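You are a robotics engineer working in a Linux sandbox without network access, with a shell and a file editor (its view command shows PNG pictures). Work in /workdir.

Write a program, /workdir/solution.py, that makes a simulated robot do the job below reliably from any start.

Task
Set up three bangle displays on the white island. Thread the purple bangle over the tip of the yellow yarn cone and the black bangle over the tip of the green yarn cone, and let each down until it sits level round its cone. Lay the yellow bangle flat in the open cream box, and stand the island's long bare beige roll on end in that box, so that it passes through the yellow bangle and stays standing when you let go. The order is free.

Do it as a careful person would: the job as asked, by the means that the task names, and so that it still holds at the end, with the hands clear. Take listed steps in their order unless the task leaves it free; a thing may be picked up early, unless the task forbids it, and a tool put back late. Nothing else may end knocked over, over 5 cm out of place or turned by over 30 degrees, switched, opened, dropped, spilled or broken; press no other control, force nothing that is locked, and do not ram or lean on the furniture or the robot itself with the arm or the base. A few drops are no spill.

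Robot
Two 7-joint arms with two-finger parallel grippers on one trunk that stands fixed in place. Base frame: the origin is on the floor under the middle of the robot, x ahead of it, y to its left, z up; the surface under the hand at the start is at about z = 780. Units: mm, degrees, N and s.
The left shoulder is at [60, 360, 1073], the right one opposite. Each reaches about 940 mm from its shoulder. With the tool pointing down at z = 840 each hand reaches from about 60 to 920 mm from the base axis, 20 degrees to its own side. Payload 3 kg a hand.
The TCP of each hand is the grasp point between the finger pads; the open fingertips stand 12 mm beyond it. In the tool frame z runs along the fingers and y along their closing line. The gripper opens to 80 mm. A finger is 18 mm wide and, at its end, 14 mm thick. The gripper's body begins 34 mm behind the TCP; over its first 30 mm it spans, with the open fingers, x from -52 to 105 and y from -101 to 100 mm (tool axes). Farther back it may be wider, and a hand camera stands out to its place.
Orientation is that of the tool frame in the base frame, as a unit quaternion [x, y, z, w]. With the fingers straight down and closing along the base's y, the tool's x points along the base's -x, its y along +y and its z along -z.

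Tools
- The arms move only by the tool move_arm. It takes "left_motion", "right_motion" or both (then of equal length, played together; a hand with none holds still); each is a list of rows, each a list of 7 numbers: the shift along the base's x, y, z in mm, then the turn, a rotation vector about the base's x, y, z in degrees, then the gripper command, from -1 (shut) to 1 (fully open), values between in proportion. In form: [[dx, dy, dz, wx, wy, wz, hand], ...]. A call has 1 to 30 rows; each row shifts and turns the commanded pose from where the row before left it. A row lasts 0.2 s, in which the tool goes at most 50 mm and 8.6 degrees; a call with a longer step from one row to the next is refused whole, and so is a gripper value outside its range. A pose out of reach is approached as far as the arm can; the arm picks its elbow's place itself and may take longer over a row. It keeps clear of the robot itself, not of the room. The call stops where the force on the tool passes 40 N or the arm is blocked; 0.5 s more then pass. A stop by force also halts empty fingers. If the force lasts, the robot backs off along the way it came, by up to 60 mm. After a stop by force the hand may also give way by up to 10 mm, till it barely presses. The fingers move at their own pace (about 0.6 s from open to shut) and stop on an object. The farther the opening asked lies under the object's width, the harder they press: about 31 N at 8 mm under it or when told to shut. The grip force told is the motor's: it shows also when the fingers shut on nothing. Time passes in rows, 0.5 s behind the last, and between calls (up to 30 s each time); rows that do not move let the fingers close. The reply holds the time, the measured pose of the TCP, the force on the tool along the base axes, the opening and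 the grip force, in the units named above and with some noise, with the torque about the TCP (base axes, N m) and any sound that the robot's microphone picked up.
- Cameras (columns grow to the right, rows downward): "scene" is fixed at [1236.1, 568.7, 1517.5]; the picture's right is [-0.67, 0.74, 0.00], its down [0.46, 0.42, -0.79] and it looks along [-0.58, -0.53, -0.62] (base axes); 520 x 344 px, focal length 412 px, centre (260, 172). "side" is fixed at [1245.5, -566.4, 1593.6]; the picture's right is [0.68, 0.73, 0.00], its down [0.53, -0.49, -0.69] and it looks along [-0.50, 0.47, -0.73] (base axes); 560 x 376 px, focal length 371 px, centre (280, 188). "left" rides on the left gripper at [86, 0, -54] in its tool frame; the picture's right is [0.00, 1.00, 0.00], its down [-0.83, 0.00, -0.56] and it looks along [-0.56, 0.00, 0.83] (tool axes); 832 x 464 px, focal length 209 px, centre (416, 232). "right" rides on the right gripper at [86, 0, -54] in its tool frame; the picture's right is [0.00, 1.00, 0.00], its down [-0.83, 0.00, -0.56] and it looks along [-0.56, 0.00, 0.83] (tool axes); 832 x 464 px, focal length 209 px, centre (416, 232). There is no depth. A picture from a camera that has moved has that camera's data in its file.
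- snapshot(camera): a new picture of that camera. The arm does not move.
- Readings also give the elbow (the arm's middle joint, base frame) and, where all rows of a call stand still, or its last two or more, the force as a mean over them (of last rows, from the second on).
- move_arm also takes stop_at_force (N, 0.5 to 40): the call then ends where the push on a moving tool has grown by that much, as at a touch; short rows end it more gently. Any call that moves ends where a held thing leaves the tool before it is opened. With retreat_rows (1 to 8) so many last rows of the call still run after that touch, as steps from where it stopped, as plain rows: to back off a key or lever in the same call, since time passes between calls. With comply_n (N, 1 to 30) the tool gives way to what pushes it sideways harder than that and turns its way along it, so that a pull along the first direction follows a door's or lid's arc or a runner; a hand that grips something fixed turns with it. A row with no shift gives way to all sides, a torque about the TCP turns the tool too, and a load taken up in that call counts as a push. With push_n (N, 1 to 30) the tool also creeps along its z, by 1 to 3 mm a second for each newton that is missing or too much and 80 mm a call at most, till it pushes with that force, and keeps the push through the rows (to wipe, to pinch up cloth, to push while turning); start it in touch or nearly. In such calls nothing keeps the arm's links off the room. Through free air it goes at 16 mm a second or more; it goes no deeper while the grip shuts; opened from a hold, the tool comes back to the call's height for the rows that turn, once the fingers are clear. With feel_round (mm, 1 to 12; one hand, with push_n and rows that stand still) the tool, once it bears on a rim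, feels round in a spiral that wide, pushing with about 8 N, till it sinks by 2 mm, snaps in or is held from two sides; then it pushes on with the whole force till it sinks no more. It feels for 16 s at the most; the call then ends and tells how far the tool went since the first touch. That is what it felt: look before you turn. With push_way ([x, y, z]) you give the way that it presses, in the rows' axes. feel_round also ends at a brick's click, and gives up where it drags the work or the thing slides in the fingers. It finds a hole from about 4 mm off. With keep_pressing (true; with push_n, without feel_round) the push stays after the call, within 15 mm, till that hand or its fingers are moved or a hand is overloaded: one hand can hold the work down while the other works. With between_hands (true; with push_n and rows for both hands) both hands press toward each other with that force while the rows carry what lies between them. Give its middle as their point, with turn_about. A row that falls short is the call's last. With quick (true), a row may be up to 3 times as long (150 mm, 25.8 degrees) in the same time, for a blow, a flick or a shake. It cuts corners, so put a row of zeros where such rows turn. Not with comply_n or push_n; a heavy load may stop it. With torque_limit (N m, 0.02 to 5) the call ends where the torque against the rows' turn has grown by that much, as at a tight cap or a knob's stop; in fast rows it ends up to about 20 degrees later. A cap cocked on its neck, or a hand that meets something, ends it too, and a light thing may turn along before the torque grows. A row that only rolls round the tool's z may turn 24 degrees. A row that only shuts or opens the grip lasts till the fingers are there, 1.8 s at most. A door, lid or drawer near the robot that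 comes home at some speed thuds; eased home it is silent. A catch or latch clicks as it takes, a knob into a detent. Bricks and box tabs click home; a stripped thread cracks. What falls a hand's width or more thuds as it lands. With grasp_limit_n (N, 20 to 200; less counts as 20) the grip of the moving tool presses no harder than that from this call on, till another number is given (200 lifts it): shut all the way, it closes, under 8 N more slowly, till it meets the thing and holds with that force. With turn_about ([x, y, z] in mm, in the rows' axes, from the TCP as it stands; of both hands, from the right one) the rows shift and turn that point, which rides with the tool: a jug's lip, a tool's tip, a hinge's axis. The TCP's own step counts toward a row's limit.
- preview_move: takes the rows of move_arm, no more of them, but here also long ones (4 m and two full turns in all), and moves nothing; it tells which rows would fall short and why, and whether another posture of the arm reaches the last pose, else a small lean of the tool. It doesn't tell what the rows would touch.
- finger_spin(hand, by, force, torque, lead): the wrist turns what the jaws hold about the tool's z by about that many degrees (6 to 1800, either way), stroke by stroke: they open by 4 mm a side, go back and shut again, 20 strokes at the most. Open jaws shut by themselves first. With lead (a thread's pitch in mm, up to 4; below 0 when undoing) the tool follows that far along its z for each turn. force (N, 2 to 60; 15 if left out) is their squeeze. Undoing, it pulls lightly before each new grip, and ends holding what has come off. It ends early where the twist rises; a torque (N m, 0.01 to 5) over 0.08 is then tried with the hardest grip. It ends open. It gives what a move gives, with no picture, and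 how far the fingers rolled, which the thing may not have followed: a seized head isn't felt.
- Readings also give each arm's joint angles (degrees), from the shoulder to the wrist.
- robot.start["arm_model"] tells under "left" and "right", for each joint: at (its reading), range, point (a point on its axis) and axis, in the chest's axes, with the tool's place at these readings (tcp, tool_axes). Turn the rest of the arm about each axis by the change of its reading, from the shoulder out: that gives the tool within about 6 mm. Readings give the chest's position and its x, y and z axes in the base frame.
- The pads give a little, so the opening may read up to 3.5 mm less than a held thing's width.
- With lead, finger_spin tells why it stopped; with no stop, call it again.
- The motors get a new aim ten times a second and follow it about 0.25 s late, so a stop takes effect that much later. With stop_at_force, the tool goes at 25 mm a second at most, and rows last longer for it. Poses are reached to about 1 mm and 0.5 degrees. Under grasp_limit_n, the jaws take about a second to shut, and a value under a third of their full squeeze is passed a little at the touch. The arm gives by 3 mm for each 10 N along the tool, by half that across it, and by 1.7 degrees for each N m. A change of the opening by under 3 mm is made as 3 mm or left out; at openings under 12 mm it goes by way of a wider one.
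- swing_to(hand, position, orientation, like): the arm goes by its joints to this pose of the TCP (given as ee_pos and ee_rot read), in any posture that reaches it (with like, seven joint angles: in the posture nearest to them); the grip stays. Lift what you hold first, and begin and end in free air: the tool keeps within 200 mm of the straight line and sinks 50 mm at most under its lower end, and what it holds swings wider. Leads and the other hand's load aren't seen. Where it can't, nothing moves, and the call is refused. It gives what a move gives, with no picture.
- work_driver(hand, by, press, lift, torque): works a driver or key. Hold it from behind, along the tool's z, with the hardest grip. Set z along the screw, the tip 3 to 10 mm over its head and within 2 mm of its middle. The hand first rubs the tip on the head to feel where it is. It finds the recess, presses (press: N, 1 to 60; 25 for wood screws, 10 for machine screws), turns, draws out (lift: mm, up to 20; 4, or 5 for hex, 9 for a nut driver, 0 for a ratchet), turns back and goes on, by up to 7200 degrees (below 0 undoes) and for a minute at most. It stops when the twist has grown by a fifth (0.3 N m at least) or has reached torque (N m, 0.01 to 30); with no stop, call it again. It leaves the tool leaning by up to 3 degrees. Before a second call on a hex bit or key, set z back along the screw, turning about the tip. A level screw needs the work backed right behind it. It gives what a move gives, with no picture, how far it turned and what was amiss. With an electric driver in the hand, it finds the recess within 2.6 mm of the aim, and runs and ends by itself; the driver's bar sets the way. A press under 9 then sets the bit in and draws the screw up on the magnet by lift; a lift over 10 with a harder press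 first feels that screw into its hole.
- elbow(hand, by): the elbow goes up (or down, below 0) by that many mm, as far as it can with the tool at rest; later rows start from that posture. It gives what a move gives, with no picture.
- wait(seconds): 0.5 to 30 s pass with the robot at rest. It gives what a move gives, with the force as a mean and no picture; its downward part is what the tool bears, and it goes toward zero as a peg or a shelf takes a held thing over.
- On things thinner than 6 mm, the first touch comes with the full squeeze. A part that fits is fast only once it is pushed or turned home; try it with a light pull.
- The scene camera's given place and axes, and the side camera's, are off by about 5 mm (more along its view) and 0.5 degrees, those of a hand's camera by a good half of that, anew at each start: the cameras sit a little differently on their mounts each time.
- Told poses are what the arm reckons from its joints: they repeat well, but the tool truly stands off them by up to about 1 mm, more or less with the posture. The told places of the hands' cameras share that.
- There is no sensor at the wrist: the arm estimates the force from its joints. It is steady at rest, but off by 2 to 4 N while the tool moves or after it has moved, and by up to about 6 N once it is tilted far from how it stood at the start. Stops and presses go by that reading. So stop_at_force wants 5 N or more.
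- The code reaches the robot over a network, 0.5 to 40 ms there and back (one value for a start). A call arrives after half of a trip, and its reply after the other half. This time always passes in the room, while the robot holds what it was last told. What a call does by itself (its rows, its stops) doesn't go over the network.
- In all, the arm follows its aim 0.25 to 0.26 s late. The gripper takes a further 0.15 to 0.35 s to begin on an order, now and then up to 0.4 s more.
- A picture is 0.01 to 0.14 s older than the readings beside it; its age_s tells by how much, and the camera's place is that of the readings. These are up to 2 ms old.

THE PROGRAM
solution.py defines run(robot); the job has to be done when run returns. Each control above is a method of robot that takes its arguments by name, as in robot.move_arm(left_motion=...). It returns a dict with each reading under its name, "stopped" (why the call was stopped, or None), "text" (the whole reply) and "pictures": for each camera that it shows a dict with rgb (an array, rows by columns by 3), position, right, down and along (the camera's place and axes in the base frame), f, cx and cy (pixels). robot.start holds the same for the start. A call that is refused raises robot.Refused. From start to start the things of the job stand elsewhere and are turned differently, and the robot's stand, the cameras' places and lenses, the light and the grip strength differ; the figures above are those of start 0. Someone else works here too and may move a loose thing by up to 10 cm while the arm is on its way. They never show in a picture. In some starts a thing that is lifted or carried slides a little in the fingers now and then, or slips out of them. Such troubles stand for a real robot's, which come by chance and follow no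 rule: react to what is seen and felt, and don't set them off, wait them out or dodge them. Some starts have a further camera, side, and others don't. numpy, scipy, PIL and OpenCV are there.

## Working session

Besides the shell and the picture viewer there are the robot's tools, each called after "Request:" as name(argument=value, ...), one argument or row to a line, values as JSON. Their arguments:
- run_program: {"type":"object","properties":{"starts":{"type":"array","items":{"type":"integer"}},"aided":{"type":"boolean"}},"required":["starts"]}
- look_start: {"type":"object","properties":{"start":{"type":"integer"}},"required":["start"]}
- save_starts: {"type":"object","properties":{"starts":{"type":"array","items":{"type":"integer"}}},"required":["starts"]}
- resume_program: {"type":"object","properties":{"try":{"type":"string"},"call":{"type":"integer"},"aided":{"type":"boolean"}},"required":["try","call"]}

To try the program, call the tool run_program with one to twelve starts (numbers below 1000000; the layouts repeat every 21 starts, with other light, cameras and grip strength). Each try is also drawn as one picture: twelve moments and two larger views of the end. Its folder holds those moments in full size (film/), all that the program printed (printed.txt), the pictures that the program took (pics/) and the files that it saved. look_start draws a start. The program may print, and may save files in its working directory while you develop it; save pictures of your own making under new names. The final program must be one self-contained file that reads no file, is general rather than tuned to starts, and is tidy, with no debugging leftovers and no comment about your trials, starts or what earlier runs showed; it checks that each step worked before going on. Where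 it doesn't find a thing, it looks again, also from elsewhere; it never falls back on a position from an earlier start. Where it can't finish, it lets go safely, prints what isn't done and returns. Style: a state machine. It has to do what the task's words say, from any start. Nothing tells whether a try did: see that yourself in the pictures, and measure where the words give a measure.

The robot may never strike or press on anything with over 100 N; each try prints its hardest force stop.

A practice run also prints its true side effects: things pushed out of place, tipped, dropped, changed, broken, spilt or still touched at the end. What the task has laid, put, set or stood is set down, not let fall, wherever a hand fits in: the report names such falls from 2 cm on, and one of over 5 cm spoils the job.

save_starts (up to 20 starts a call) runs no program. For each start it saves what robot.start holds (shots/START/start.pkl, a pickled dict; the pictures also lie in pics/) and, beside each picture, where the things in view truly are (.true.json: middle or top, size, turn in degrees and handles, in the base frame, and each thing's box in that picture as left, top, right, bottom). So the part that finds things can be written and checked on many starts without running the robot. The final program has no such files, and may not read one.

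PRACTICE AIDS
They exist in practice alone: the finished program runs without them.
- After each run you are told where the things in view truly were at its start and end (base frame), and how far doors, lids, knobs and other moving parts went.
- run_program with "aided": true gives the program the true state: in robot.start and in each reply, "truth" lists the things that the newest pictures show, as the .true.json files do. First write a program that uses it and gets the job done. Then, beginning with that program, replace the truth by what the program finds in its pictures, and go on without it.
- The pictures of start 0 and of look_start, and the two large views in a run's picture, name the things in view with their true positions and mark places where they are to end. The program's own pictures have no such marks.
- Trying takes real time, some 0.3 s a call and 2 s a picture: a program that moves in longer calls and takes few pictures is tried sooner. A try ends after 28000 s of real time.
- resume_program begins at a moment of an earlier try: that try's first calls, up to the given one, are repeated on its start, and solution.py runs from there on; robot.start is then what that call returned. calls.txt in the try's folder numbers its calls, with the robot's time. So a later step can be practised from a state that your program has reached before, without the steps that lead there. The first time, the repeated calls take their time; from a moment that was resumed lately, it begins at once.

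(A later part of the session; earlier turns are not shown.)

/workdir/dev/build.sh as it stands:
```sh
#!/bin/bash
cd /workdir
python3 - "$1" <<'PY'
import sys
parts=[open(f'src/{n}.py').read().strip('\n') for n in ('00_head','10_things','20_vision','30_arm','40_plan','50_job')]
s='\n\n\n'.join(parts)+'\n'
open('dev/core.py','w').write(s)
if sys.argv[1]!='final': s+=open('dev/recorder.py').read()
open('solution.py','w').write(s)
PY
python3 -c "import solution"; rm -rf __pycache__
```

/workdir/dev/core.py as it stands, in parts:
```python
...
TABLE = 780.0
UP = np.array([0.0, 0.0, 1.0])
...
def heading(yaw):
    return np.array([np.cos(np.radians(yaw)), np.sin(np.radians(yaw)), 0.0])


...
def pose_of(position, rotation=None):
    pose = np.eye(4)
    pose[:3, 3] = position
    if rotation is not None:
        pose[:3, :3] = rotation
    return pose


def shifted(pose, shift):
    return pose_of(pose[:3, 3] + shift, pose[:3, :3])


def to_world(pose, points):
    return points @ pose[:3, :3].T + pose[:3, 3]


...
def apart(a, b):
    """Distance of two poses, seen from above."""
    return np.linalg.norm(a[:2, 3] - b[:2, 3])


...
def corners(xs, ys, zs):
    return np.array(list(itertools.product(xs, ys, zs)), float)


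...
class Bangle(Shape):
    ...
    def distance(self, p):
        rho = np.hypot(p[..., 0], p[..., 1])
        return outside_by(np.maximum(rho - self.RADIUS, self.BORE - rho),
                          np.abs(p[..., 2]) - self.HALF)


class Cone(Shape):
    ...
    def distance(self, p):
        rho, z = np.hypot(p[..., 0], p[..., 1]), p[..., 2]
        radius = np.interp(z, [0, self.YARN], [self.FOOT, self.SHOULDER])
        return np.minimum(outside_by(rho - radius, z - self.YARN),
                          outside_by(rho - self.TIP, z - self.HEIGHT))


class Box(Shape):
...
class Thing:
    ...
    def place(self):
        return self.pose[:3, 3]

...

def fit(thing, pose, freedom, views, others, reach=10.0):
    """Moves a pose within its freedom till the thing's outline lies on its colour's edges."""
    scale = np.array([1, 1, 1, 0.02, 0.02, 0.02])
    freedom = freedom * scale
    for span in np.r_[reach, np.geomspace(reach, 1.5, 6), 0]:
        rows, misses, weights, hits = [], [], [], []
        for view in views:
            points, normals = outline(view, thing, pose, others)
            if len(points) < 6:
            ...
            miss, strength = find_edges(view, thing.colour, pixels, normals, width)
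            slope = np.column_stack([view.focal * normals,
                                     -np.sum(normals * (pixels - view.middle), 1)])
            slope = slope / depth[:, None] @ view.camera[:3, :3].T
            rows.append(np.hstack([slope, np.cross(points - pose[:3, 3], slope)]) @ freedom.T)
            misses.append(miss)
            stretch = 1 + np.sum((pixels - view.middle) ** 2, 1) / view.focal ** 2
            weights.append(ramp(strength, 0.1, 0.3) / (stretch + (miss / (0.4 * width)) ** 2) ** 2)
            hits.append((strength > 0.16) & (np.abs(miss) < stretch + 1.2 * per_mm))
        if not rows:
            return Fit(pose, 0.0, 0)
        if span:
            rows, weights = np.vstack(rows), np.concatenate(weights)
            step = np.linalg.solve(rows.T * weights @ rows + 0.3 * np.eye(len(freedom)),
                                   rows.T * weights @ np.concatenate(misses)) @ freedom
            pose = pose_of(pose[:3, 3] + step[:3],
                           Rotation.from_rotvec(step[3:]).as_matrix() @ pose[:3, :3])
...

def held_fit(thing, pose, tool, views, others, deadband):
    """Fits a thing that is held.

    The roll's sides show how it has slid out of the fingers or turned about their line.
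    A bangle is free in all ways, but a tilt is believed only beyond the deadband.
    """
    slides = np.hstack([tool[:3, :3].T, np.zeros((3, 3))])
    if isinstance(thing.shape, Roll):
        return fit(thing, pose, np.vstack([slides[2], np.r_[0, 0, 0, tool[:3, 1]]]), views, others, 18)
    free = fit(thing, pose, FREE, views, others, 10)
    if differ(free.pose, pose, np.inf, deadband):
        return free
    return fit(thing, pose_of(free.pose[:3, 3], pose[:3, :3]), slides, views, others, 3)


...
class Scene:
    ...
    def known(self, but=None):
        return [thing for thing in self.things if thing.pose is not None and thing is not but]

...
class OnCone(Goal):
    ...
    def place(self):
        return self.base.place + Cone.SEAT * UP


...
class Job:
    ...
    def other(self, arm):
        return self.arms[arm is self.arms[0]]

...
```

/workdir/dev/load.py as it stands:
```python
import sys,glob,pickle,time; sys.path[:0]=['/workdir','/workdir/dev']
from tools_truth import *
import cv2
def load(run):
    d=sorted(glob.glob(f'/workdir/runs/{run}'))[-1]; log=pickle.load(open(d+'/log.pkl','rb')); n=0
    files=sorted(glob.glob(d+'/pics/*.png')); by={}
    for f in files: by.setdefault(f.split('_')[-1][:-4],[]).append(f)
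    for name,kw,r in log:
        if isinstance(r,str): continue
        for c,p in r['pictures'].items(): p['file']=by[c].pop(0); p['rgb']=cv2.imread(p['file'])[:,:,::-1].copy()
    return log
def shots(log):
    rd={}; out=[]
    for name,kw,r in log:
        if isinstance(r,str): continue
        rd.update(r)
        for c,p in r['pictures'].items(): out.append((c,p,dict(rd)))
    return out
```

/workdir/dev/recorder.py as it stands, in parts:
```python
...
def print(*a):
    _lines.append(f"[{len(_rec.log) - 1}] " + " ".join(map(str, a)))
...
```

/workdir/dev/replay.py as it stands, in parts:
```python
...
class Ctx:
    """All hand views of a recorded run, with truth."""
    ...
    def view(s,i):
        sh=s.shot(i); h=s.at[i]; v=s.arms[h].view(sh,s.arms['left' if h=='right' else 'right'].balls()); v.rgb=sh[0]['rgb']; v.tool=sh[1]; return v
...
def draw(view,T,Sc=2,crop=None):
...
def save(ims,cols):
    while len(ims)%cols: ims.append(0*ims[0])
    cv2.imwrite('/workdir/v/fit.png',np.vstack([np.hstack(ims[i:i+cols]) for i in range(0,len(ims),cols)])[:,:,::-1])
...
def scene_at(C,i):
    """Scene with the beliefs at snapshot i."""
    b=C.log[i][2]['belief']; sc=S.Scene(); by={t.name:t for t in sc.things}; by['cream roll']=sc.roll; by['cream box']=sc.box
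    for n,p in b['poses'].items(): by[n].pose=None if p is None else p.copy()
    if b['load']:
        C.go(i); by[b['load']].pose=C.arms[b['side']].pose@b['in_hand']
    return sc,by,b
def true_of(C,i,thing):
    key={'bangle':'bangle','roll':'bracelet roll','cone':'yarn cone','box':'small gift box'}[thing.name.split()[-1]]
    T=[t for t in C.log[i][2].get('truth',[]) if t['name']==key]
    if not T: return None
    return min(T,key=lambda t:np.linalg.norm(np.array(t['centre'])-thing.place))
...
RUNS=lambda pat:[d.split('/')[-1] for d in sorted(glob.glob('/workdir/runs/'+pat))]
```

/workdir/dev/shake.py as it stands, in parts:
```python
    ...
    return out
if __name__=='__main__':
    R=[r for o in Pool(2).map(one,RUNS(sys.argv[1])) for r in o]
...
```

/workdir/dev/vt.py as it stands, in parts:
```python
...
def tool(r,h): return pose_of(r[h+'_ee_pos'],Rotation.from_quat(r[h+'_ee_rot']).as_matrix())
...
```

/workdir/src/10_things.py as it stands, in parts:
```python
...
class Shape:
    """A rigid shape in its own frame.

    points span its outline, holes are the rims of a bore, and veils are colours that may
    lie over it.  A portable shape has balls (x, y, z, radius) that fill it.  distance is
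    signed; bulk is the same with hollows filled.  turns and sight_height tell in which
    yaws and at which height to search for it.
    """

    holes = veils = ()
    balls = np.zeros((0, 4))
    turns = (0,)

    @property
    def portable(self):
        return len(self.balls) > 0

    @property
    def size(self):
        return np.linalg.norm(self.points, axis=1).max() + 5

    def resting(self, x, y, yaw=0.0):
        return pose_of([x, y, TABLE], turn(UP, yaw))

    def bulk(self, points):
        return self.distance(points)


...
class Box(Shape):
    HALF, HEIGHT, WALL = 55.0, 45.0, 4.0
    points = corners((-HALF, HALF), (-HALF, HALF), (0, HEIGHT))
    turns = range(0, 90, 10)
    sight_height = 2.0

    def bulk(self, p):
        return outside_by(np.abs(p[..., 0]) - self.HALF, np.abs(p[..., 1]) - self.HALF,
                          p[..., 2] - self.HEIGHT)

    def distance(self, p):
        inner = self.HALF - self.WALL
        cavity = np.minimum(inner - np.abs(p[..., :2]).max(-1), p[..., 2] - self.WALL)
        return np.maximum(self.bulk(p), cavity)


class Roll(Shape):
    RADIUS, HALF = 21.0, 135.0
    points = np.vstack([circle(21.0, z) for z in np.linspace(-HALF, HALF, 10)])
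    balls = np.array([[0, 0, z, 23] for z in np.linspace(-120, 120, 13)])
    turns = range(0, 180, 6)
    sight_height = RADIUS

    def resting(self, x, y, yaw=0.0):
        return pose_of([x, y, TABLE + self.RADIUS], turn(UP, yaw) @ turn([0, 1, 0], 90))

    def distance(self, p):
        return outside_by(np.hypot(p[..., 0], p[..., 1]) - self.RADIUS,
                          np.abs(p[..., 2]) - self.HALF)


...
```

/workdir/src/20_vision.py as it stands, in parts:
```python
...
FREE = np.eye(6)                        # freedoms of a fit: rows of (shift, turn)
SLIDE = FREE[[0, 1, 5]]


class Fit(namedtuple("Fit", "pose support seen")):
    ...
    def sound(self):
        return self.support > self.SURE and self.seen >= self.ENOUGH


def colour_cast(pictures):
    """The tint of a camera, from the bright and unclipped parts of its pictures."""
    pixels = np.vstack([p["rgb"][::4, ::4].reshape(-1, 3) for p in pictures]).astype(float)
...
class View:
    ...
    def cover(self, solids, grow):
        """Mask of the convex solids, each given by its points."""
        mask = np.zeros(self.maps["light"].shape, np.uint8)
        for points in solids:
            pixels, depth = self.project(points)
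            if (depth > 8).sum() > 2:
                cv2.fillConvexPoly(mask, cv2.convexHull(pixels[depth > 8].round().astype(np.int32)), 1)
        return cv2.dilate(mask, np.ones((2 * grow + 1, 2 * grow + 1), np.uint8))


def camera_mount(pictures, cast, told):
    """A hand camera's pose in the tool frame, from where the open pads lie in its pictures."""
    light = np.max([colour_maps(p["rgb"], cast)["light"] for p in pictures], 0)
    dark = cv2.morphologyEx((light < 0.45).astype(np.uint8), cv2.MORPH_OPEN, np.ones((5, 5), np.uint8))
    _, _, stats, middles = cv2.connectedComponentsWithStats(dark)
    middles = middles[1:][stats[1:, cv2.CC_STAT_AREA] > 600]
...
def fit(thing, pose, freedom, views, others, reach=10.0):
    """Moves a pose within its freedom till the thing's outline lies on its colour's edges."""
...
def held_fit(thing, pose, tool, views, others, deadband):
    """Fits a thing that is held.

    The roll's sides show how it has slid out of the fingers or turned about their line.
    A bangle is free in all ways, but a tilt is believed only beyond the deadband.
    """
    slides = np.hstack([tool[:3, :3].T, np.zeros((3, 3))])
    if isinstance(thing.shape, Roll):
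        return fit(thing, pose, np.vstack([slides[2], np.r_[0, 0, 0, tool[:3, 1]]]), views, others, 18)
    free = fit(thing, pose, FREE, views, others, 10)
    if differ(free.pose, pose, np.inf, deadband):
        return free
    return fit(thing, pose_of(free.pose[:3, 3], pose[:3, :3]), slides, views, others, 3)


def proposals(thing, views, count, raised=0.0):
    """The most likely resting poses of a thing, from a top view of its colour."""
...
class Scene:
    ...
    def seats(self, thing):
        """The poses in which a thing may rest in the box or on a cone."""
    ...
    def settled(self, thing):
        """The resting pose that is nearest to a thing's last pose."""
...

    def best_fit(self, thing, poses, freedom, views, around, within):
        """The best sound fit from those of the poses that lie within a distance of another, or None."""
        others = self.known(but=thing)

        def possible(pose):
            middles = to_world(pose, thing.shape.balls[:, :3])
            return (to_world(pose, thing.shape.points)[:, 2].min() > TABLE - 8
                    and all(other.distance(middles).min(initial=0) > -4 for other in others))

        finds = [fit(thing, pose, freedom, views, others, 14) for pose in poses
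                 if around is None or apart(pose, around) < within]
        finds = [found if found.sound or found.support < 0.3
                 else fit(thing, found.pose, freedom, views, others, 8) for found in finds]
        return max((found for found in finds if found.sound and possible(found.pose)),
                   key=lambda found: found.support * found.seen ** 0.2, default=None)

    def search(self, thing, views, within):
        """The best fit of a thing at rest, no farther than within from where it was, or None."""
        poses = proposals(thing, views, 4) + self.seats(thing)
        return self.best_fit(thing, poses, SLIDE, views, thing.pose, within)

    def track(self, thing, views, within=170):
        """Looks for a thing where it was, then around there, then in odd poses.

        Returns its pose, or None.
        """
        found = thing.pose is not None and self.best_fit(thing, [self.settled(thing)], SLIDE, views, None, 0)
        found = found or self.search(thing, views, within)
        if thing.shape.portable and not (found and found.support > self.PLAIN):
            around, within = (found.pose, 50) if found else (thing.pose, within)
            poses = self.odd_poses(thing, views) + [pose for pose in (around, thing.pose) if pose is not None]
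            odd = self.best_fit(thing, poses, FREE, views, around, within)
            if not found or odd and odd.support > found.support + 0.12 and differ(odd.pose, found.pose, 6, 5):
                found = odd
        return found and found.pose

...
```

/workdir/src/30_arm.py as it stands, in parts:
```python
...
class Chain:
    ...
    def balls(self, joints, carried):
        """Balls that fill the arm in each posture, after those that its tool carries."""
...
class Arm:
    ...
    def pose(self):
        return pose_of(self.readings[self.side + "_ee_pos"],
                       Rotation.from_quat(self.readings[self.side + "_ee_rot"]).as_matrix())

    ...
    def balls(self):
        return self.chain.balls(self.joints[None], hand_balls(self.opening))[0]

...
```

```bash
cd /workdir; cp -r src /tmp/src_before_nudge; python3 - <<'E'
import re
p='src/10_things.py'; s=open(p).read()
s=s.replace('''    signed; bulk is the same with hollows filled.  turns and sight_height tell in which
    yaws and at which height to search for it.
    """

    holes = veils = ()
''','''    signed; bulk is the same with hollows filled.  turns and sight_height tell in which
    yaws and at which height to search for it.  nudges are shifts along its straight sides.
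    """

    holes = veils = nudges = ()
''')
s=s.replace('''    turns = range(0, 90, 10)
''','''    turns = range(0, 90, 10)
    nudges = [20 * heading(yaw) for yaw in range(0, 360, 90)]
''')
s=s.replace('''    turns = range(0, 180, 6)
''','''    turns = range(0, 180, 6)
    nudges = [length * UP for length in (-84, -56, -28, 28, 56, 84)]
''')
open(p,'w').write(s)
p='src/20_vision.py'; s=open(p).read()
s=s.replace('''        return self.support > self.SURE and self.seen >= self.ENOUGH
''','''        return self.support > self.SURE and self.seen >= self.ENOUGH

    def beats(self, other, lead=0.12):
        return self.support > other.support + lead
''')
s=s.replace('''    The roll's sides show how it has slid out of the fingers or turned about their line.
    A bangle is free in all ways, but a tilt is believed only beyond the deadband.
    """
    slides = np.hstack([tool[:3, :3].T, np.zeros((3, 3))])
    if isinstance(thing.shape, Roll):
        return fit(thing, pose, np.vstack([slides[2], np.r_[0, 0, 0, tool[:3, 1]]]), views, others, 18)
''','''    The roll's sides show how it has slid out of the fingers or turned about their line;
    a slide along its length is believed only where its end shows that plainly.
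    A bangle is free in all ways, but a tilt is believed only beyond the deadband.
    """
    slides = np.hstack([tool[:3, :3].T, np.zeros((3, 3))])
    if isinstance(thing.shape, Roll):
        freedom = np.vstack([slides[2], np.r_[0, 0, 0, tool[:3, 1]], slides[0]])
        by_sides = fit(thing, pose, freedom[:2], views, others, 18)
        by_end = fit(thing, by_sides.pose, freedom, views, others, 18)
        return by_end if by_end.beats(by_sides) else by_sides
''')
s=s.replace('''    def search(self, thing, views, within):
        """The best fit of a thing at rest, no farther than within from where it was, or None."""
        poses = proposals(thing, views, 4) + self.seats(thing)
        return self.best_fit(thing, poses, SLIDE, views, thing.pose, within)
''','''    def resting_fit(self, thing, poses, views, around=None, within=0):
        """The best fit of a thing at rest, or None.

        Straight sides also fit where they are shifted along themselves, so such shifts are tried.
        """
        found = self.best_fit(thing, poses, SLIDE, views, around, within)
        if not found or found.support > 1 - LEAD:
            return found
        poses = [shifted(found.pose, found.pose[:3, :3] @ nudge * [1, 1, 0]) for nudge in thing.shape.nudges]
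        nudged = self.best_fit(thing, poses, SLIDE, views, None, 0)
        return nudged if nudged and nudged.beats(found, LEAD) else found

    def search(self, thing, views, within):
        """The best fit of a thing at rest, no farther than within from where it was, or None."""
        return self.resting_fit(thing, proposals(thing, views, 4) + self.seats(thing), views, thing.pose, within)
''')
s=s.replace("found = thing.pose is not None and self.best_fit(thing, [self.settled(thing)], SLIDE, views, None, 0)","found = thing.pose is not None and self.resting_fit(thing, [self.settled(thing)], views)")
s=s.replace("odd and odd.support > found.support + 0.12 and","odd and odd.beats(found) and")
s=s.replace("SLIDE = FREE[[0, 1, 5]]\n","SLIDE = FREE[[0, 1, 5]]\nimport os; LEAD = float(os.environ.get('LEAD', 0.05))\n")
open(p,'w').write(s)
E
dev/build.sh; time dev/py dev/shake.py '01[45]_*'
```

```text
purple bangle 132 lost 0 wrong 0
yellow cone 82 lost 0 wrong 0
black bangle 150 lost 0 wrong 0
green cone 78 lost 2 wrong 0
yellow bangle 96 lost 0 wrong 0
box 94 lost 6 wrong 0
roll 98 lost 0 wrong 35
[('79', 143, 'roll', 78, np.float64(28.0)), ('79', 146, 'roll', 69, np.float64(28.0)), ('80', 85, 'green cone', 31, inf), ('80', 85, 'green cone', 87, inf), ('80', 145, 'roll', 69, np.float64(81.0)), ('81', 149, 'roll', 32, np.float64(15.0)), ('81', 149, 'roll', 95, np.float64(19.0)), ('82', 144, 'roll', 98, np.float64(27.0)), ('82', 147, 'roll', 37, np.float64(28.0)), ('82', 147, 'roll', 65, np.float64(58.0)), ('84', 105, 'roll', 32, np.float64(27.0)), ('84', 105, 'roll', 87, np.float64(18.0)), ('83', 168, 'box', 78, inf), ('85', 138, 'roll', 36, np.float64(28.0)), ('85', 138, 'roll', 57, np.float64(28.0)), ('86', 143, 'roll', 22, np.float64(27.0)), ('86', 146, 'roll', 36, np.float64(27.0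)), ('86', 146, 'roll', 57, np.float64(27.0)), ('88', 143, 'roll', 20, np.float64(29.0)), ('90', 137, 'roll', 40, np.float64(28.0)), ('90', 140, 'roll', 36, np.float64(29.0)), ('90', 140, 'roll', 57, np.float64(29.0)), ('92', 113, 'box', 89, inf), ('92', 133, 'roll', 22, np.float64(29.0)), ('92', 136, 'roll', 36, np.float64(28.0)), ('92', 136, 'roll', 57, np.float64(29.0)), ('93', 116, 'box', 89, inf), ('94', 142, 'roll', 40, np.float64(29.0)), ('94', 145, 'roll', 36, np.float64(52.0)), ('94', 145, 'roll', 57, np.float64(60.0)), ('94', 157, 'roll', 32, np.float64(14.0)), ('94', 157, 'roll', 95, np.float64(30.0)), ('96', 161, 'box', 40, inf), ('96', 198, 'box', 32, inf), ('96', 198, 'box', 55, inf), ('96', 264, 'roll', 32, np.float64(29.0)), ('96', 264, 'roll', 67, np.float64(29.0)), ('96', 346, 'roll', 75, np.float64(60.0)), ('96', 349, 'roll', 35, np.float64(28.0)), ('96', 349, 'roll', 86, np.float64(28.0)), ('97', 147, 'roll', 36, np.float64(27.0)), ('97', 150, 'roll', 35, np.float64(19.0)), ('97', 150, 'roll', 98, np.float64(28.0))]
real	0m41.809s
user	1m15.705s
sys	0m0.896s
```

```bash
cd /workdir; cat > dev/t96.py <<'E'
from replay import *
ims=[]
for run,i in (('014_start79',143),('014_start79',146),('015_start85',138),('015_start94',145),('015_start92',113),('014_start80',85)):
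    C=Ctx(run)
    sc,by,b=scene_at(C,i); v=C.view(i); t=sc.roll
    if not b['load']:
        out=[]
        for d in (-60,-28,0,28,60):
            f=S.fit(t,t.pose@S.pose_of([0,0,d]),S.SLIDE,[v],sc.known(but=t),14); out.append(f"{(f.pose[:3,3]-t.place)@t.pose[:3,2]:.0f}:{f.support:.2f}/{f.seen}")
        print(run,i,out)
    ims.append(draw(v,sc.things,1))
save(ims,2)
E
dev/py dev/t96.py
```

```text
014_start79 143 ['-62:0.70/157', '-29:0.88/160', '-1:0.94/160', '7:0.78/160', '49:0.82/120']
014_start79 146 ['-45:0.74/152', '-28:0.90/157', '1:0.88/132', '9:0.90/122', '45:0.86/69']
015_start85 138 ['-45:0.84/83', '-16:0.87/122', '-0:0.93/153', '29:0.95/146', '48:0.84/141']
015_start94 145 ['-59:0.54/155', '-29:0.58/158', '0:0.72/156', '28:0.82/99', '78:0.21/28']
```

View /workdir/v/fit.png

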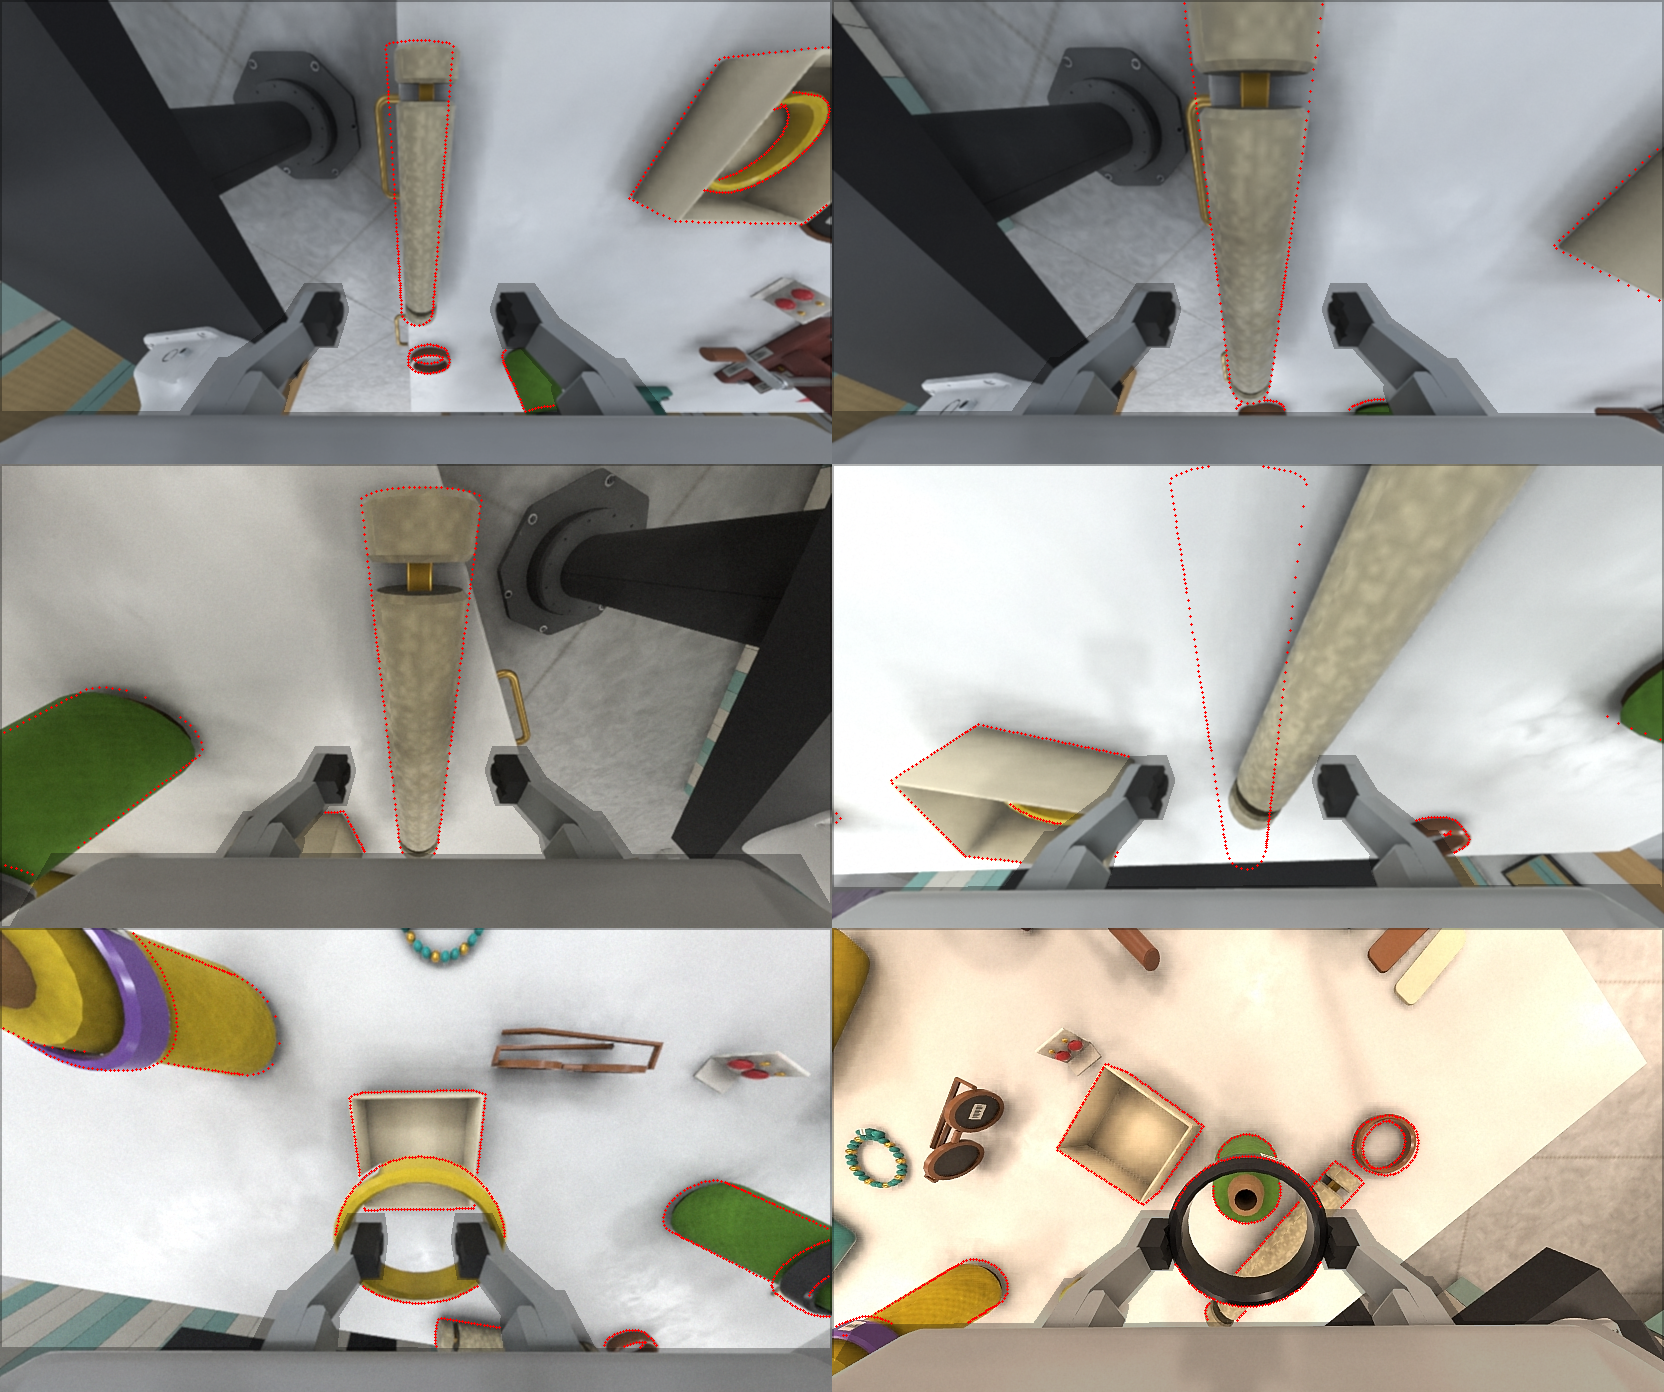

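```bash
cd /workdir; python3 - <<'E'
p='src/20_vision.py'; s=open(p).read()
s=s.replace("import os; LEAD = float(os.environ.get('LEAD', 0.05))\n","")
s=s.replace('''    def beats(self, other, lead=0.12):
        return self.support > other.support + lead
''','''    def beats(self, other):
        return self.support > other.support + 0.12
''')
a=s.index("    def best_fit("); b=s.index("    def search(")
s=s[:a]+'''    def sound_fits(self, thing, poses, freedom, views):
        """The fits from these poses that are sound, and in which the thing cuts through nothing."""
        others = self.known(but=thing)

        def possible(pose):
            middles = to_world(pose, thing.shape.balls[:, :3])
            return (to_world(pose, thing.shape.points)[:, 2].min() > TABLE - 8
                    and all(other.distance(middles).min(initial=0) > -4 for other in others))

        finds = [fit(thing, pose, freedom, views, others, 14) for pose in poses]
        finds = [found if found.sound or found.support < 0.3
                 else fit(thing, found.pose, freedom, views, others, 8) for found in finds]
        return [found for found in finds if found.sound and possible(found.pose)]

    def best_fit(self, thing, poses, freedom, views, around=None, within=0):
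        """The best sound fit from those of the poses that lie within a distance of another, or None.

        Straight sides also fit where they are shifted along themselves.  Of such fits, the
        one counts that covers the most of the thing's colour.
        """
        poses = [pose for pose in poses if around is None or apart(pose, around) < within]
        best = max(self.sound_fits(thing, poses, freedom, views),
                   key=lambda found: found.support * found.seen ** 0.2, default=None)
        if not best or not thing.shape.nudges:
            return best
        nudged = [shifted(best.pose, best.pose[:3, :3] @ nudge * [1, 1, 0]) for nudge in thing.shape.nudges]
        rivals = [rival for rival in self.sound_fits(thing, nudged, freedom, views)
                  if apart(rival.pose, best.pose) > 5 and not best.beats(rival)]
        return max([best, *rivals], key=lambda found: sum(
            view.filling(thing, found.pose, self.known(but=thing)) for view in views))

'''+s[b:]
s=s.replace("return self.resting_fit(thing, proposals(thing, views, 4) + self.seats(thing), views, thing.pose, within)","poses = proposals(thing, views, 4) + self.seats(thing)\n        return self.best_fit(thing, poses, SLIDE, views, thing.pose, within)")
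s=s.replace("self.resting_fit(thing, [self.settled(thing)], views)","self.best_fit(thing, [self.settled(thing)], SLIDE, views)")
s=s.replace('''        return cv2.dilate(mask, np.ones((2 * grow + 1, 2 * grow + 1), np.uint8))
''','''        return cv2.dilate(mask, np.ones((2 * grow + 1, 2 * grow + 1), np.uint8))

    def filling(self, thing, pose, others):
        """How much of its colour a thing in a pose would cover, less what it would cover of others."""
        hidden = self.cover([to_world(other.pose, other.shape.points) for other in others], 1)
        inside = self.cover([to_world(pose, thing.shape.points)], 0) > hidden
        return np.sum(self.clear[inside] * (self.maps[thing.colour][inside] - 0.4))
''')
open(p,'w').write(s)
E
dev/build.sh; time dev/py dev/shake.py '01[45]_*'; time dev/py dev/evalt.py '015_*'
```

```text
purple bangle 132 lost 0 wrong 0
yellow cone 82 lost 0 wrong 0
black bangle 150 lost 0 wrong 0
green cone 78 lost 2 wrong 0
yellow bangle 96 lost 0 wrong 0
box 94 lost 6 wrong 2
roll 98 lost 0 wrong 7
[('79', 146, 'roll', 69, np.float64(10.0)), ('80', 85, 'green cone', 31, inf), ('80', 85, 'green cone', 87, inf), ('80', 118, 'box', 19, np.float64(7.0)), ('80', 118, 'box', 89, np.float64(6.0)), ('84', 105, 'roll', 32, np.float64(12.0)), ('84', 105, 'roll', 87, np.float64(11.0)), ('83', 168, 'box', 78, inf), ('92', 113, 'box', 89, inf), ('93', 116, 'box', 89, inf), ('94', 145, 'roll', 57, np.float64(17.0)), ('96', 161, 'box', 40, inf), ('96', 198, 'box', 32, inf), ('96', 198, 'box', 55, inf), ('96', 349, 'roll', 35, np.float64(28.0)), ('96', 349, 'roll', 86, np.float64(28.0)), ('97', 150, 'roll', 35, np.float64(19.0))]
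again   black bangle  n 14 xy 1.9/4.0 z 1.0 tilt 2.0 sup 0.91/0.80
again   box           n 14 xy 1.8/3.5 z 0.0 tilt 0.0 sup 0.98/0.95
again   green cone    n 14 xy 2.6/5.0 z 0.0 tilt 0.0 sup 0.79/0.61
again   purple bangle n 14 xy 2.1/3.8 z 1.0 tilt 2.0 sup 0.77/0.67
again   roll          n 14 xy 1.3/4.0 z 0.0 tilt 63.0 sup 0.99/0.96
again   yellow bangle n 14 xy 2.1/5.1 z 0.0 tilt 0.0 sup 0.90/0.79
again   yellow cone   n 14 xy 2.0/3.8 z 0.0 tilt 0.0 sup 0.89/0.82
base    box           n 40 xy 0.9/2.1 z 0.0 tilt 0.0 sup 0.99/0.93
base    green cone    n 34 xy 0.7/1.7 z 0.0 tilt 0.0 sup 0.87/0.32
base    yellow bangle n 38 xy 2.1/5.8 z 0.0 tilt 0.0 sup 0.96/0.85
base    yellow cone   n 36 xy 0.7/2.2 z 0.0 tilt 0.0 sup 0.96/0.65
held    black bangle  n 49 xy 0.6/2.2 z 2.1 tilt 6.3 sup 0.99/0.91
held    purple bangle n 48 xy 0.8/1.9 z 1.7 tilt 2.9 sup 1.00/0.99
held    roll          n 38 xy 1.0/2.2 z 4.8 tilt 1.0 sup 0.84/0.68
held    yellow bangle n 55 xy 0.9/3.4 z 6.9 tilt 12.7 sup 0.98/0.88
reach   black bangle  n 39 xy 0.5/1.0 z 0.0 tilt 0.0 sup 0.96/0.72
reach   purple bangle n 39 xy 0.6/1.4 z 0.0 tilt 0.0 sup 1.00/1.00
reach   roll          n 35 xy 1.6/28.1 z 0.0 tilt 72.0 sup 0.93/0.88
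reach   yellow bangle n 30 xy 0.8/1.6 z 0.0 tilt 0.0 sup 0.99/0.93
release black bangle  n 12 xy 0.6/1.1 z 1.0 tilt 2.0 sup 1.00/0.96
release purple bangle n 12 xy 0.7/1.7 z 1.0 tilt 2.0 sup 1.00/1.00
release roll          n 13 xy 5.6/13.8 z 10.0 tilt 56.0 sup 0.88/0.73
release yellow bangle n 14 xy 0.9/2.1 z 0.0 tilt 0.0 sup 0.94/0.88
survey  black bangle  n 12 xy 1.6/3.4 z 0.0 tilt 0.0 sup 0.99/0.95
survey  box           n 12 xy 1.4/2.9 z 0.0 tilt 0.0 sup 0.98/0.92
survey  green cone    n 12 xy 1.5/3.5 z 0.0 tilt 0.0 sup 0.86/0.78
survey  purple bangle n 12 xy 1.8/2.8 z 0.0 tilt 0.0 sup 0.98/0.92
survey  roll          n 12 xy 1.8/3.8 z 0.0 tilt 0.0 sup 0.95/0.89
survey  yellow bangle n 12 xy 1.3/2.9 z 0.0 tilt 0.0 sup 0.97/0.92
survey  yellow cone   n 12 xy 1.6/3.4 z 0.0 tilt 0.0 sup 0.92/0.87
83:211 again roll e[0.1 2.  0. ] tilt 90/56 s0.98 n358
83:211 again purple bangle e[ 1.   2.3 -1. ] tilt 0/2 s0.67 n288
83:56 base yellow cone e[0.5 0.6 0. ] tilt 0/0 s0.65 n112
83:189 reach roll e[-0.1 -0.9  0. ] tilt 90/57 s0.94 n134
83:194 reach roll e[-0.5 -1.2  0. ] tilt 90/57 s0.94 n160
83:197 reach roll e[-0.7 -0.5  0. ] tilt 90/57 s0.93 n150
83:234 reach roll e[0.7 0.3 0. ] tilt 90/56 s0.95 n160
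83:237 reach roll e[-0.2 -0.3  0. ] tilt 90/56 s0.92 n150
85:91 base green cone e[-0.4  0.3  0. ] tilt 0/0 s0.60 n50
86:96 base green cone e[ 0.  -0.4  0. ] tilt 0/0 s0.61 n127
86:171 release roll e[12.8 -3.9 -5.8] tilt 1/0 s0.90 n81
87:90 base green cone LOST
88:185 again green cone e[0.4 3.2 0. ] tilt 0/0 s0.61 n125
88:92 base green cone e[0.2 0.2 0. ] tilt 0/0 s0.48 n91
88:129 held yellow bangle e[-1.6 -3.   6.9] tilt 13/0 s0.88 n108
89:94 base green cone e[ 0.1 -0.7  0. ] tilt 0/0 s0.32 n110
89:133 held yellow bangle e[-2.   0.5  5.5] tilt 11/0 s0.91 n75
90:92 base green cone LOST
90:166 release roll e[ 5.9 -3.6  0. ] tilt 0/0 s0.94 n81
92:174 again purple bangle e[ 1.8 -1.3 -1. ] tilt 0/0 s0.67 n260
92:90 base green cone LOST
92:121 held yellow bangle e[-0.8  0.3  4.8] tilt 11/0 s0.95 n116
93:91 base green cone e[-0.6 -0.3  0. ] tilt 0/0 s0.52 n85
93:124 held yellow bangle e[-1.5  0.3  4.7] tilt 12/0 s0.97 n122
93:164 release roll e[10.6  8.8 -7.2] tilt 4/0 s0.88 n78
94:93 base green cone e[ 0.4 -0.1  0. ] tilt 0/0 s0.49 n105
94:145 reach roll e[ 3.  -0.4  0. ] tilt 90/18 s1.00 n22
94:149 reach roll e[ 2.7 -0.6  0. ] tilt 90/18 s1.00 n109
94:154 reach roll e[-0.6  0.6  0. ] tilt 90/18 s0.94 n160
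94:157 reach roll e[-0.6  0.4  0. ] tilt 90/18 s0.89 n160
96:279 again roll e[1.8 1.6 0. ] tilt 90/27 s0.97 n444
96:135 base green cone e[0.4 0.7 0. ] tilt 0/0 s0.53 n43
96:198 base box LOST
96:304 reach roll e[-0.6 -0.2  0. ] tilt 90/27 s0.96 n160
96:307 reach roll e[-0.4  0.   0. ] tilt 90/27 s0.92 n156
96:339 release roll e[ 0.8 -0.3  0. ] tilt 90/34 s0.94 n160
96:346 reach roll e[ 1.1 -3.3  0. ] tilt 90/34 s0.93 n141
96:349 reach roll e[-5.2 27.6  0. ] tilt 90/34 s0.94 n154
96:374 release roll e[  9.4  -1.6 -10. ] tilt 4/0 s1.00 n59
97:184 again green cone e[ 2.2 -4.2  0. ] tilt 0/0 s0.67 n120
97:86 held black bangle e[ 0.9 -2.   1. ] tilt 6/0 s1.00 n120
97:174 release roll e[ 3.5 11.7  0. ] tilt 0/0 s0.80 n79
real	0m44.107s
user	1m18.707s
sys	0m0.778s

real	1m48.033s
user	1m47.892s
sys	0m0.531s
```

```bash
cd /workdir; cat > dev/t96.py <<'E'
from replay import *
ims=[]
for run,i in (('015_start96',349),('015_start97',150),('014_start80',118)):
    C=Ctx(run)
    sc,by,b=scene_at(C,i); v=C.view(i); t=sc.roll if not b['load'] else sc.box
    out=[]
    for d in [0*S.UP,*t.shape.nudges]:
        f=S.fit(t,t.pose@S.pose_of(d),S.SLIDE,[v],sc.known(but=t),14); out.append(f"{(f.pose[:3,3]-t.place)[:2].round()}:{f.support:.2f}/{f.seen}/{v.filling(t,f.pose,sc.known(but=t)):.0f}")
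    print(run,i,out)
    ims.append(draw(v,sc.things,1)); ims.append((np.dstack([v.maps['cream']]*3)*255).astype(np.uint8))
save(ims,2)
E
dev/py dev/t96.py
```

```text
015_start96 349 ['[-0.  1.]:0.91/110/13806', '[-14.  70.]:0.74/145/7425', '[-10.  48.]:0.81/150/10274', '[-6. 31.]:0.94/154/13971', '[ 1. -6.]:0.93/105/13821', '[  9. -47.]:0.87/39/13507', '[ 13. -67.]:0.90/30/13373']
015_start97 150 ['[-0. -0.]:0.88/156/14568', '[ -5. -66.]:0.78/140/6381', '[ -3. -42.]:0.80/147/8704', '[ -2. -28.]:0.92/149/10156', '[ 1. 13.]:0.90/123/14212', '[ 3. 39.]:0.85/88/14008', '[ 6. 77.]:0.88/25/13756']
014_start80 118 ['[-4.  2.]:0.57/136/4370', '[2. 3.]:0.76/137/4233', '[-7. 19.]:0.30/116/2816', '[-4.  2.]:0.57/136/4370', '[ -1. -16.]:0.27/139/3135']
```

View /workdir/v/fit.png

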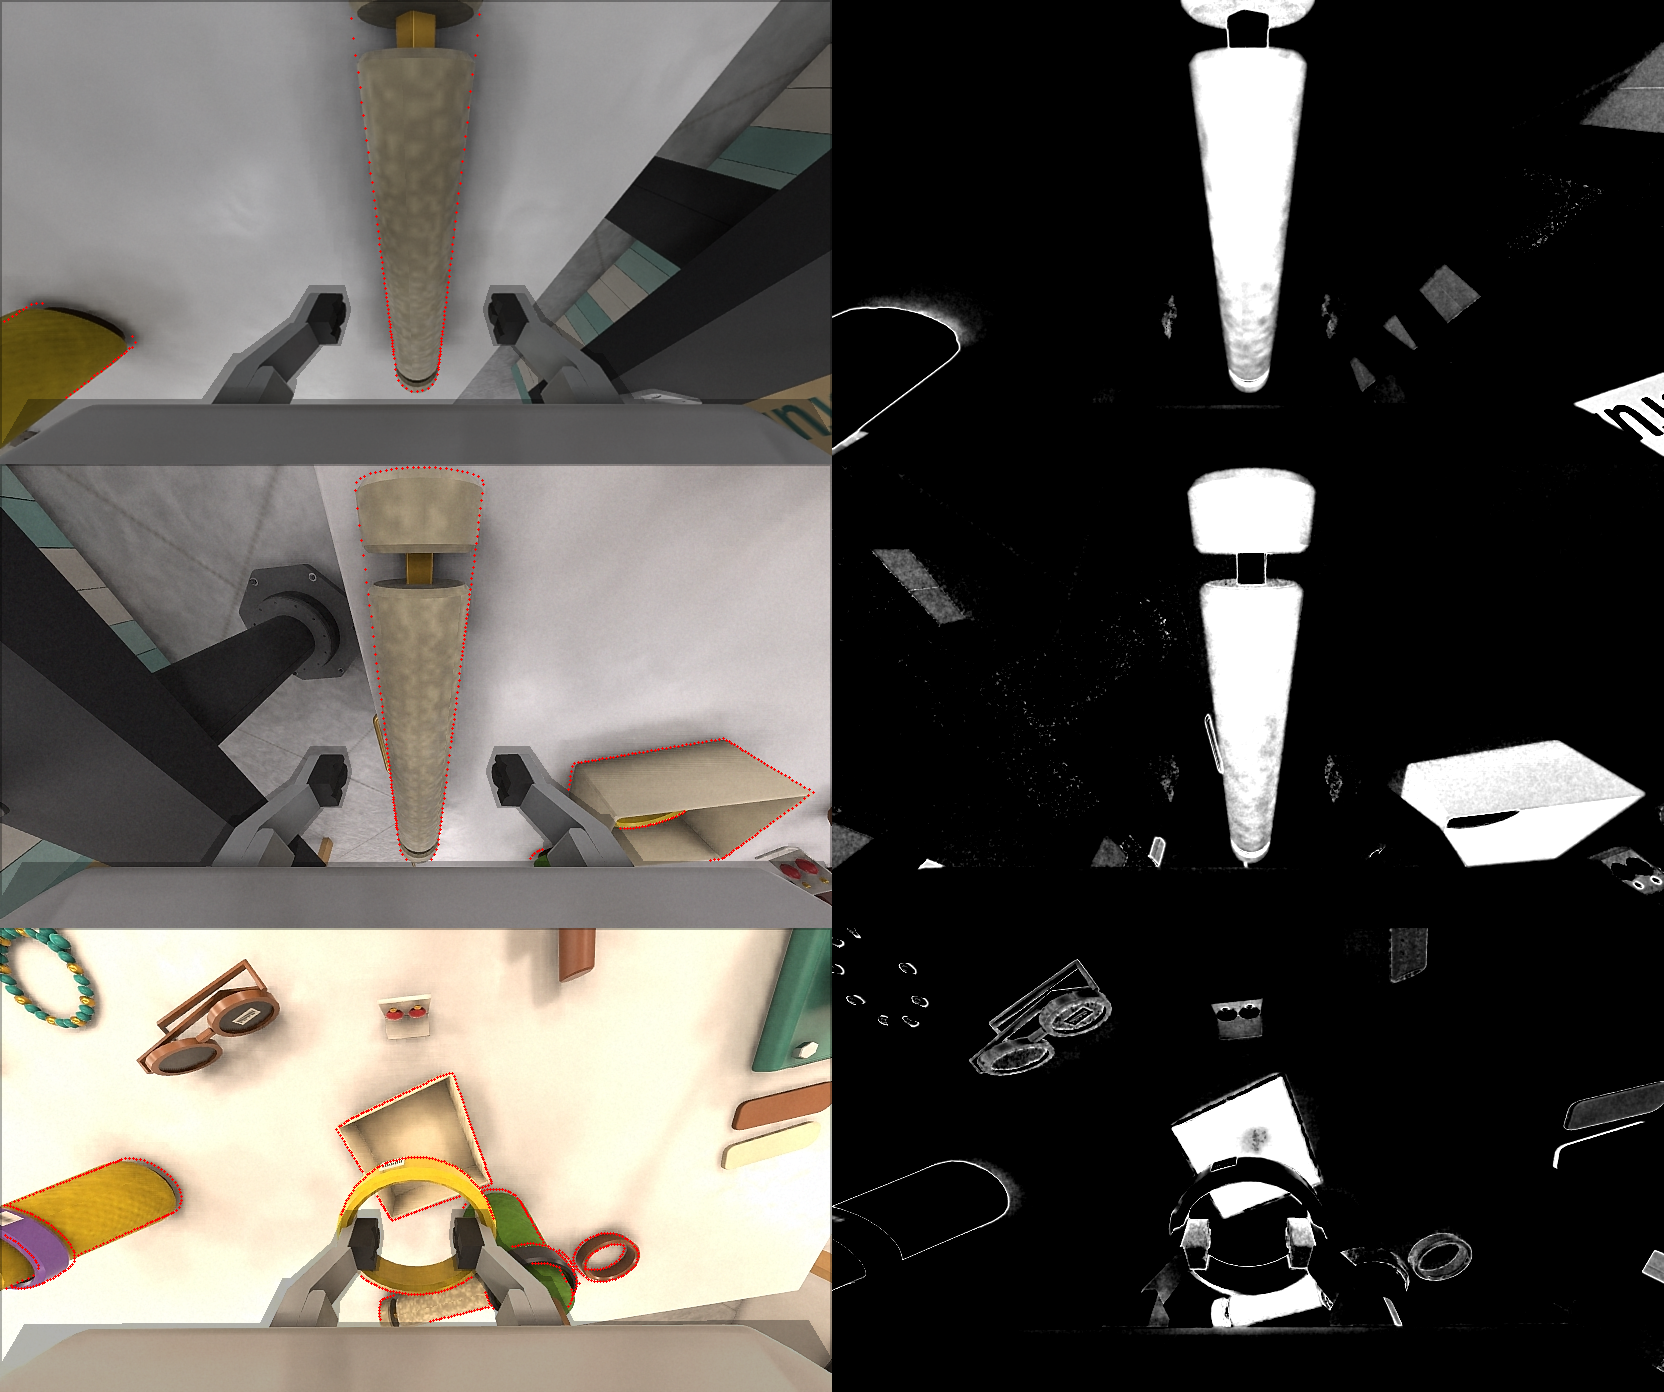

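```bash
cd /workdir; python3 - <<'E'
p='src/20_vision.py'; s=open(p).read()
old=s[s.index("        rivals = [rival for"):s.index("    def search(")]
new='''        rivals = [rival for rival in self.sound_fits(thing, nudged, freedom, views)
                  if apart(rival.pose, best.pose) > 8 and not best.beats(rival)]
        fillings = [sum(view.filling(thing, found.pose, self.known(but=thing)) for view in views)
                    for found in (best, *rivals)]
        fillings[0] += 0.025 * abs(fillings[0])
        return [best, *rivals][np.argmax(fillings)]

'''
s=s.replace(old,new)
open(p,'w').write(s)
E
dev/build.sh; cat > dev/t99.py <<'E'
from replay import *
from multiprocessing import Pool
src=open('/workdir/dev/core.py').read()
def variant(slack):
    d={}; exec(src[src.index('def fit(thing'):src.index('def held_fit')].replace('1.2 * per_mm',f'{slack} * per_mm'),S.__dict__,d); return d['fit']
V=[(55,1.2),(53.5,1.2),(53.5,2.5),(53,2.5),(55,3)]
def one(run):
    C=Ctx(run); out=[]
    for i,c in C.at.items():
        b=C.log[i][2].get('belief')
        if not b or b['state'] not in('line_up',) or b['goal'][0]!='InBox': continue
        sc,by,b=scene_at(C,i); v=C.view(i); t=sc.box; tr=true_of(C,i,t)
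        if tr is None or np.linalg.norm(t.place[:2]-tr['centre'][:2])>10: continue
        row=[]
        for half,slack in V:
            S.Box.points=np.vstack([S.corners((-55,55),(-55,55),(0,)),S.corners((-half,half),(-half,half),(45,))])
            f=variant(slack)(t,t.pose,S.SLIDE,[v],sc.known(but=t),14)
            row.append((f.support,np.linalg.norm(f.pose[:2,3]-tr['centre'][:2])))
        out.append((run,i,row))
    return out
if __name__=='__main__':
    R=[r for o in Pool(2).map(one,RUNS('01[2-5]_*')) for r in o]
    A=np.array([r[2] for r in R],float); np.set_printoptions(precision=2); print(len(R))
    for k,v in enumerate(V): print(v,'support',np.percentile(A[:,k,0],[0,5,25,50]),'err',np.percentile(A[:,k,1],[50,95,100]))
    for r in sorted(R,key=lambda r:r[2][0][0])[:5]: print(r[:2],np.array(r[2]).ravel())
E
time dev/py dev/t99.py
```

```text
45
(55, 1.2) support [0.57 0.98 0.99 0.99] err [0.9  2.07 6.79]
(53.5, 1.2) support [0.62 0.74 0.82 0.85] err [1.92 3.53 6.22]
(53.5, 2.5) support [0.92 0.97 0.99 1.  ] err [1.92 3.53 6.22]
(53, 2.5) support [0.82 0.88 0.94 0.99] err [2.44 4.11 6.09]
(55, 3) support [0.81 0.98 0.99 0.99] err [0.9  2.07 6.79]
('014_start80', 118) [0.57 6.79 0.8  6.22 0.92 6.22 0.94 6.09 0.81 6.79]
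('014_start81', 128) [0.97 0.77 0.99 1.42 0.99 1.42 1.   1.45 0.98 0.77]
('015_start93', 116) [0.98 1.58 0.87 2.38 1.   2.38 0.99 2.99 0.99 1.58]
('014_start80', 125) [0.98 0.59 0.84 1.95 0.99 1.95 0.89 2.53 0.98 0.59]
('015_start93', 120) [0.98 1.01 0.88 2.15 1.   2.15 1.   2.61 0.98 1.01]
real	0m19.282s
user	0m33.003s
sys	0m0.907s
```

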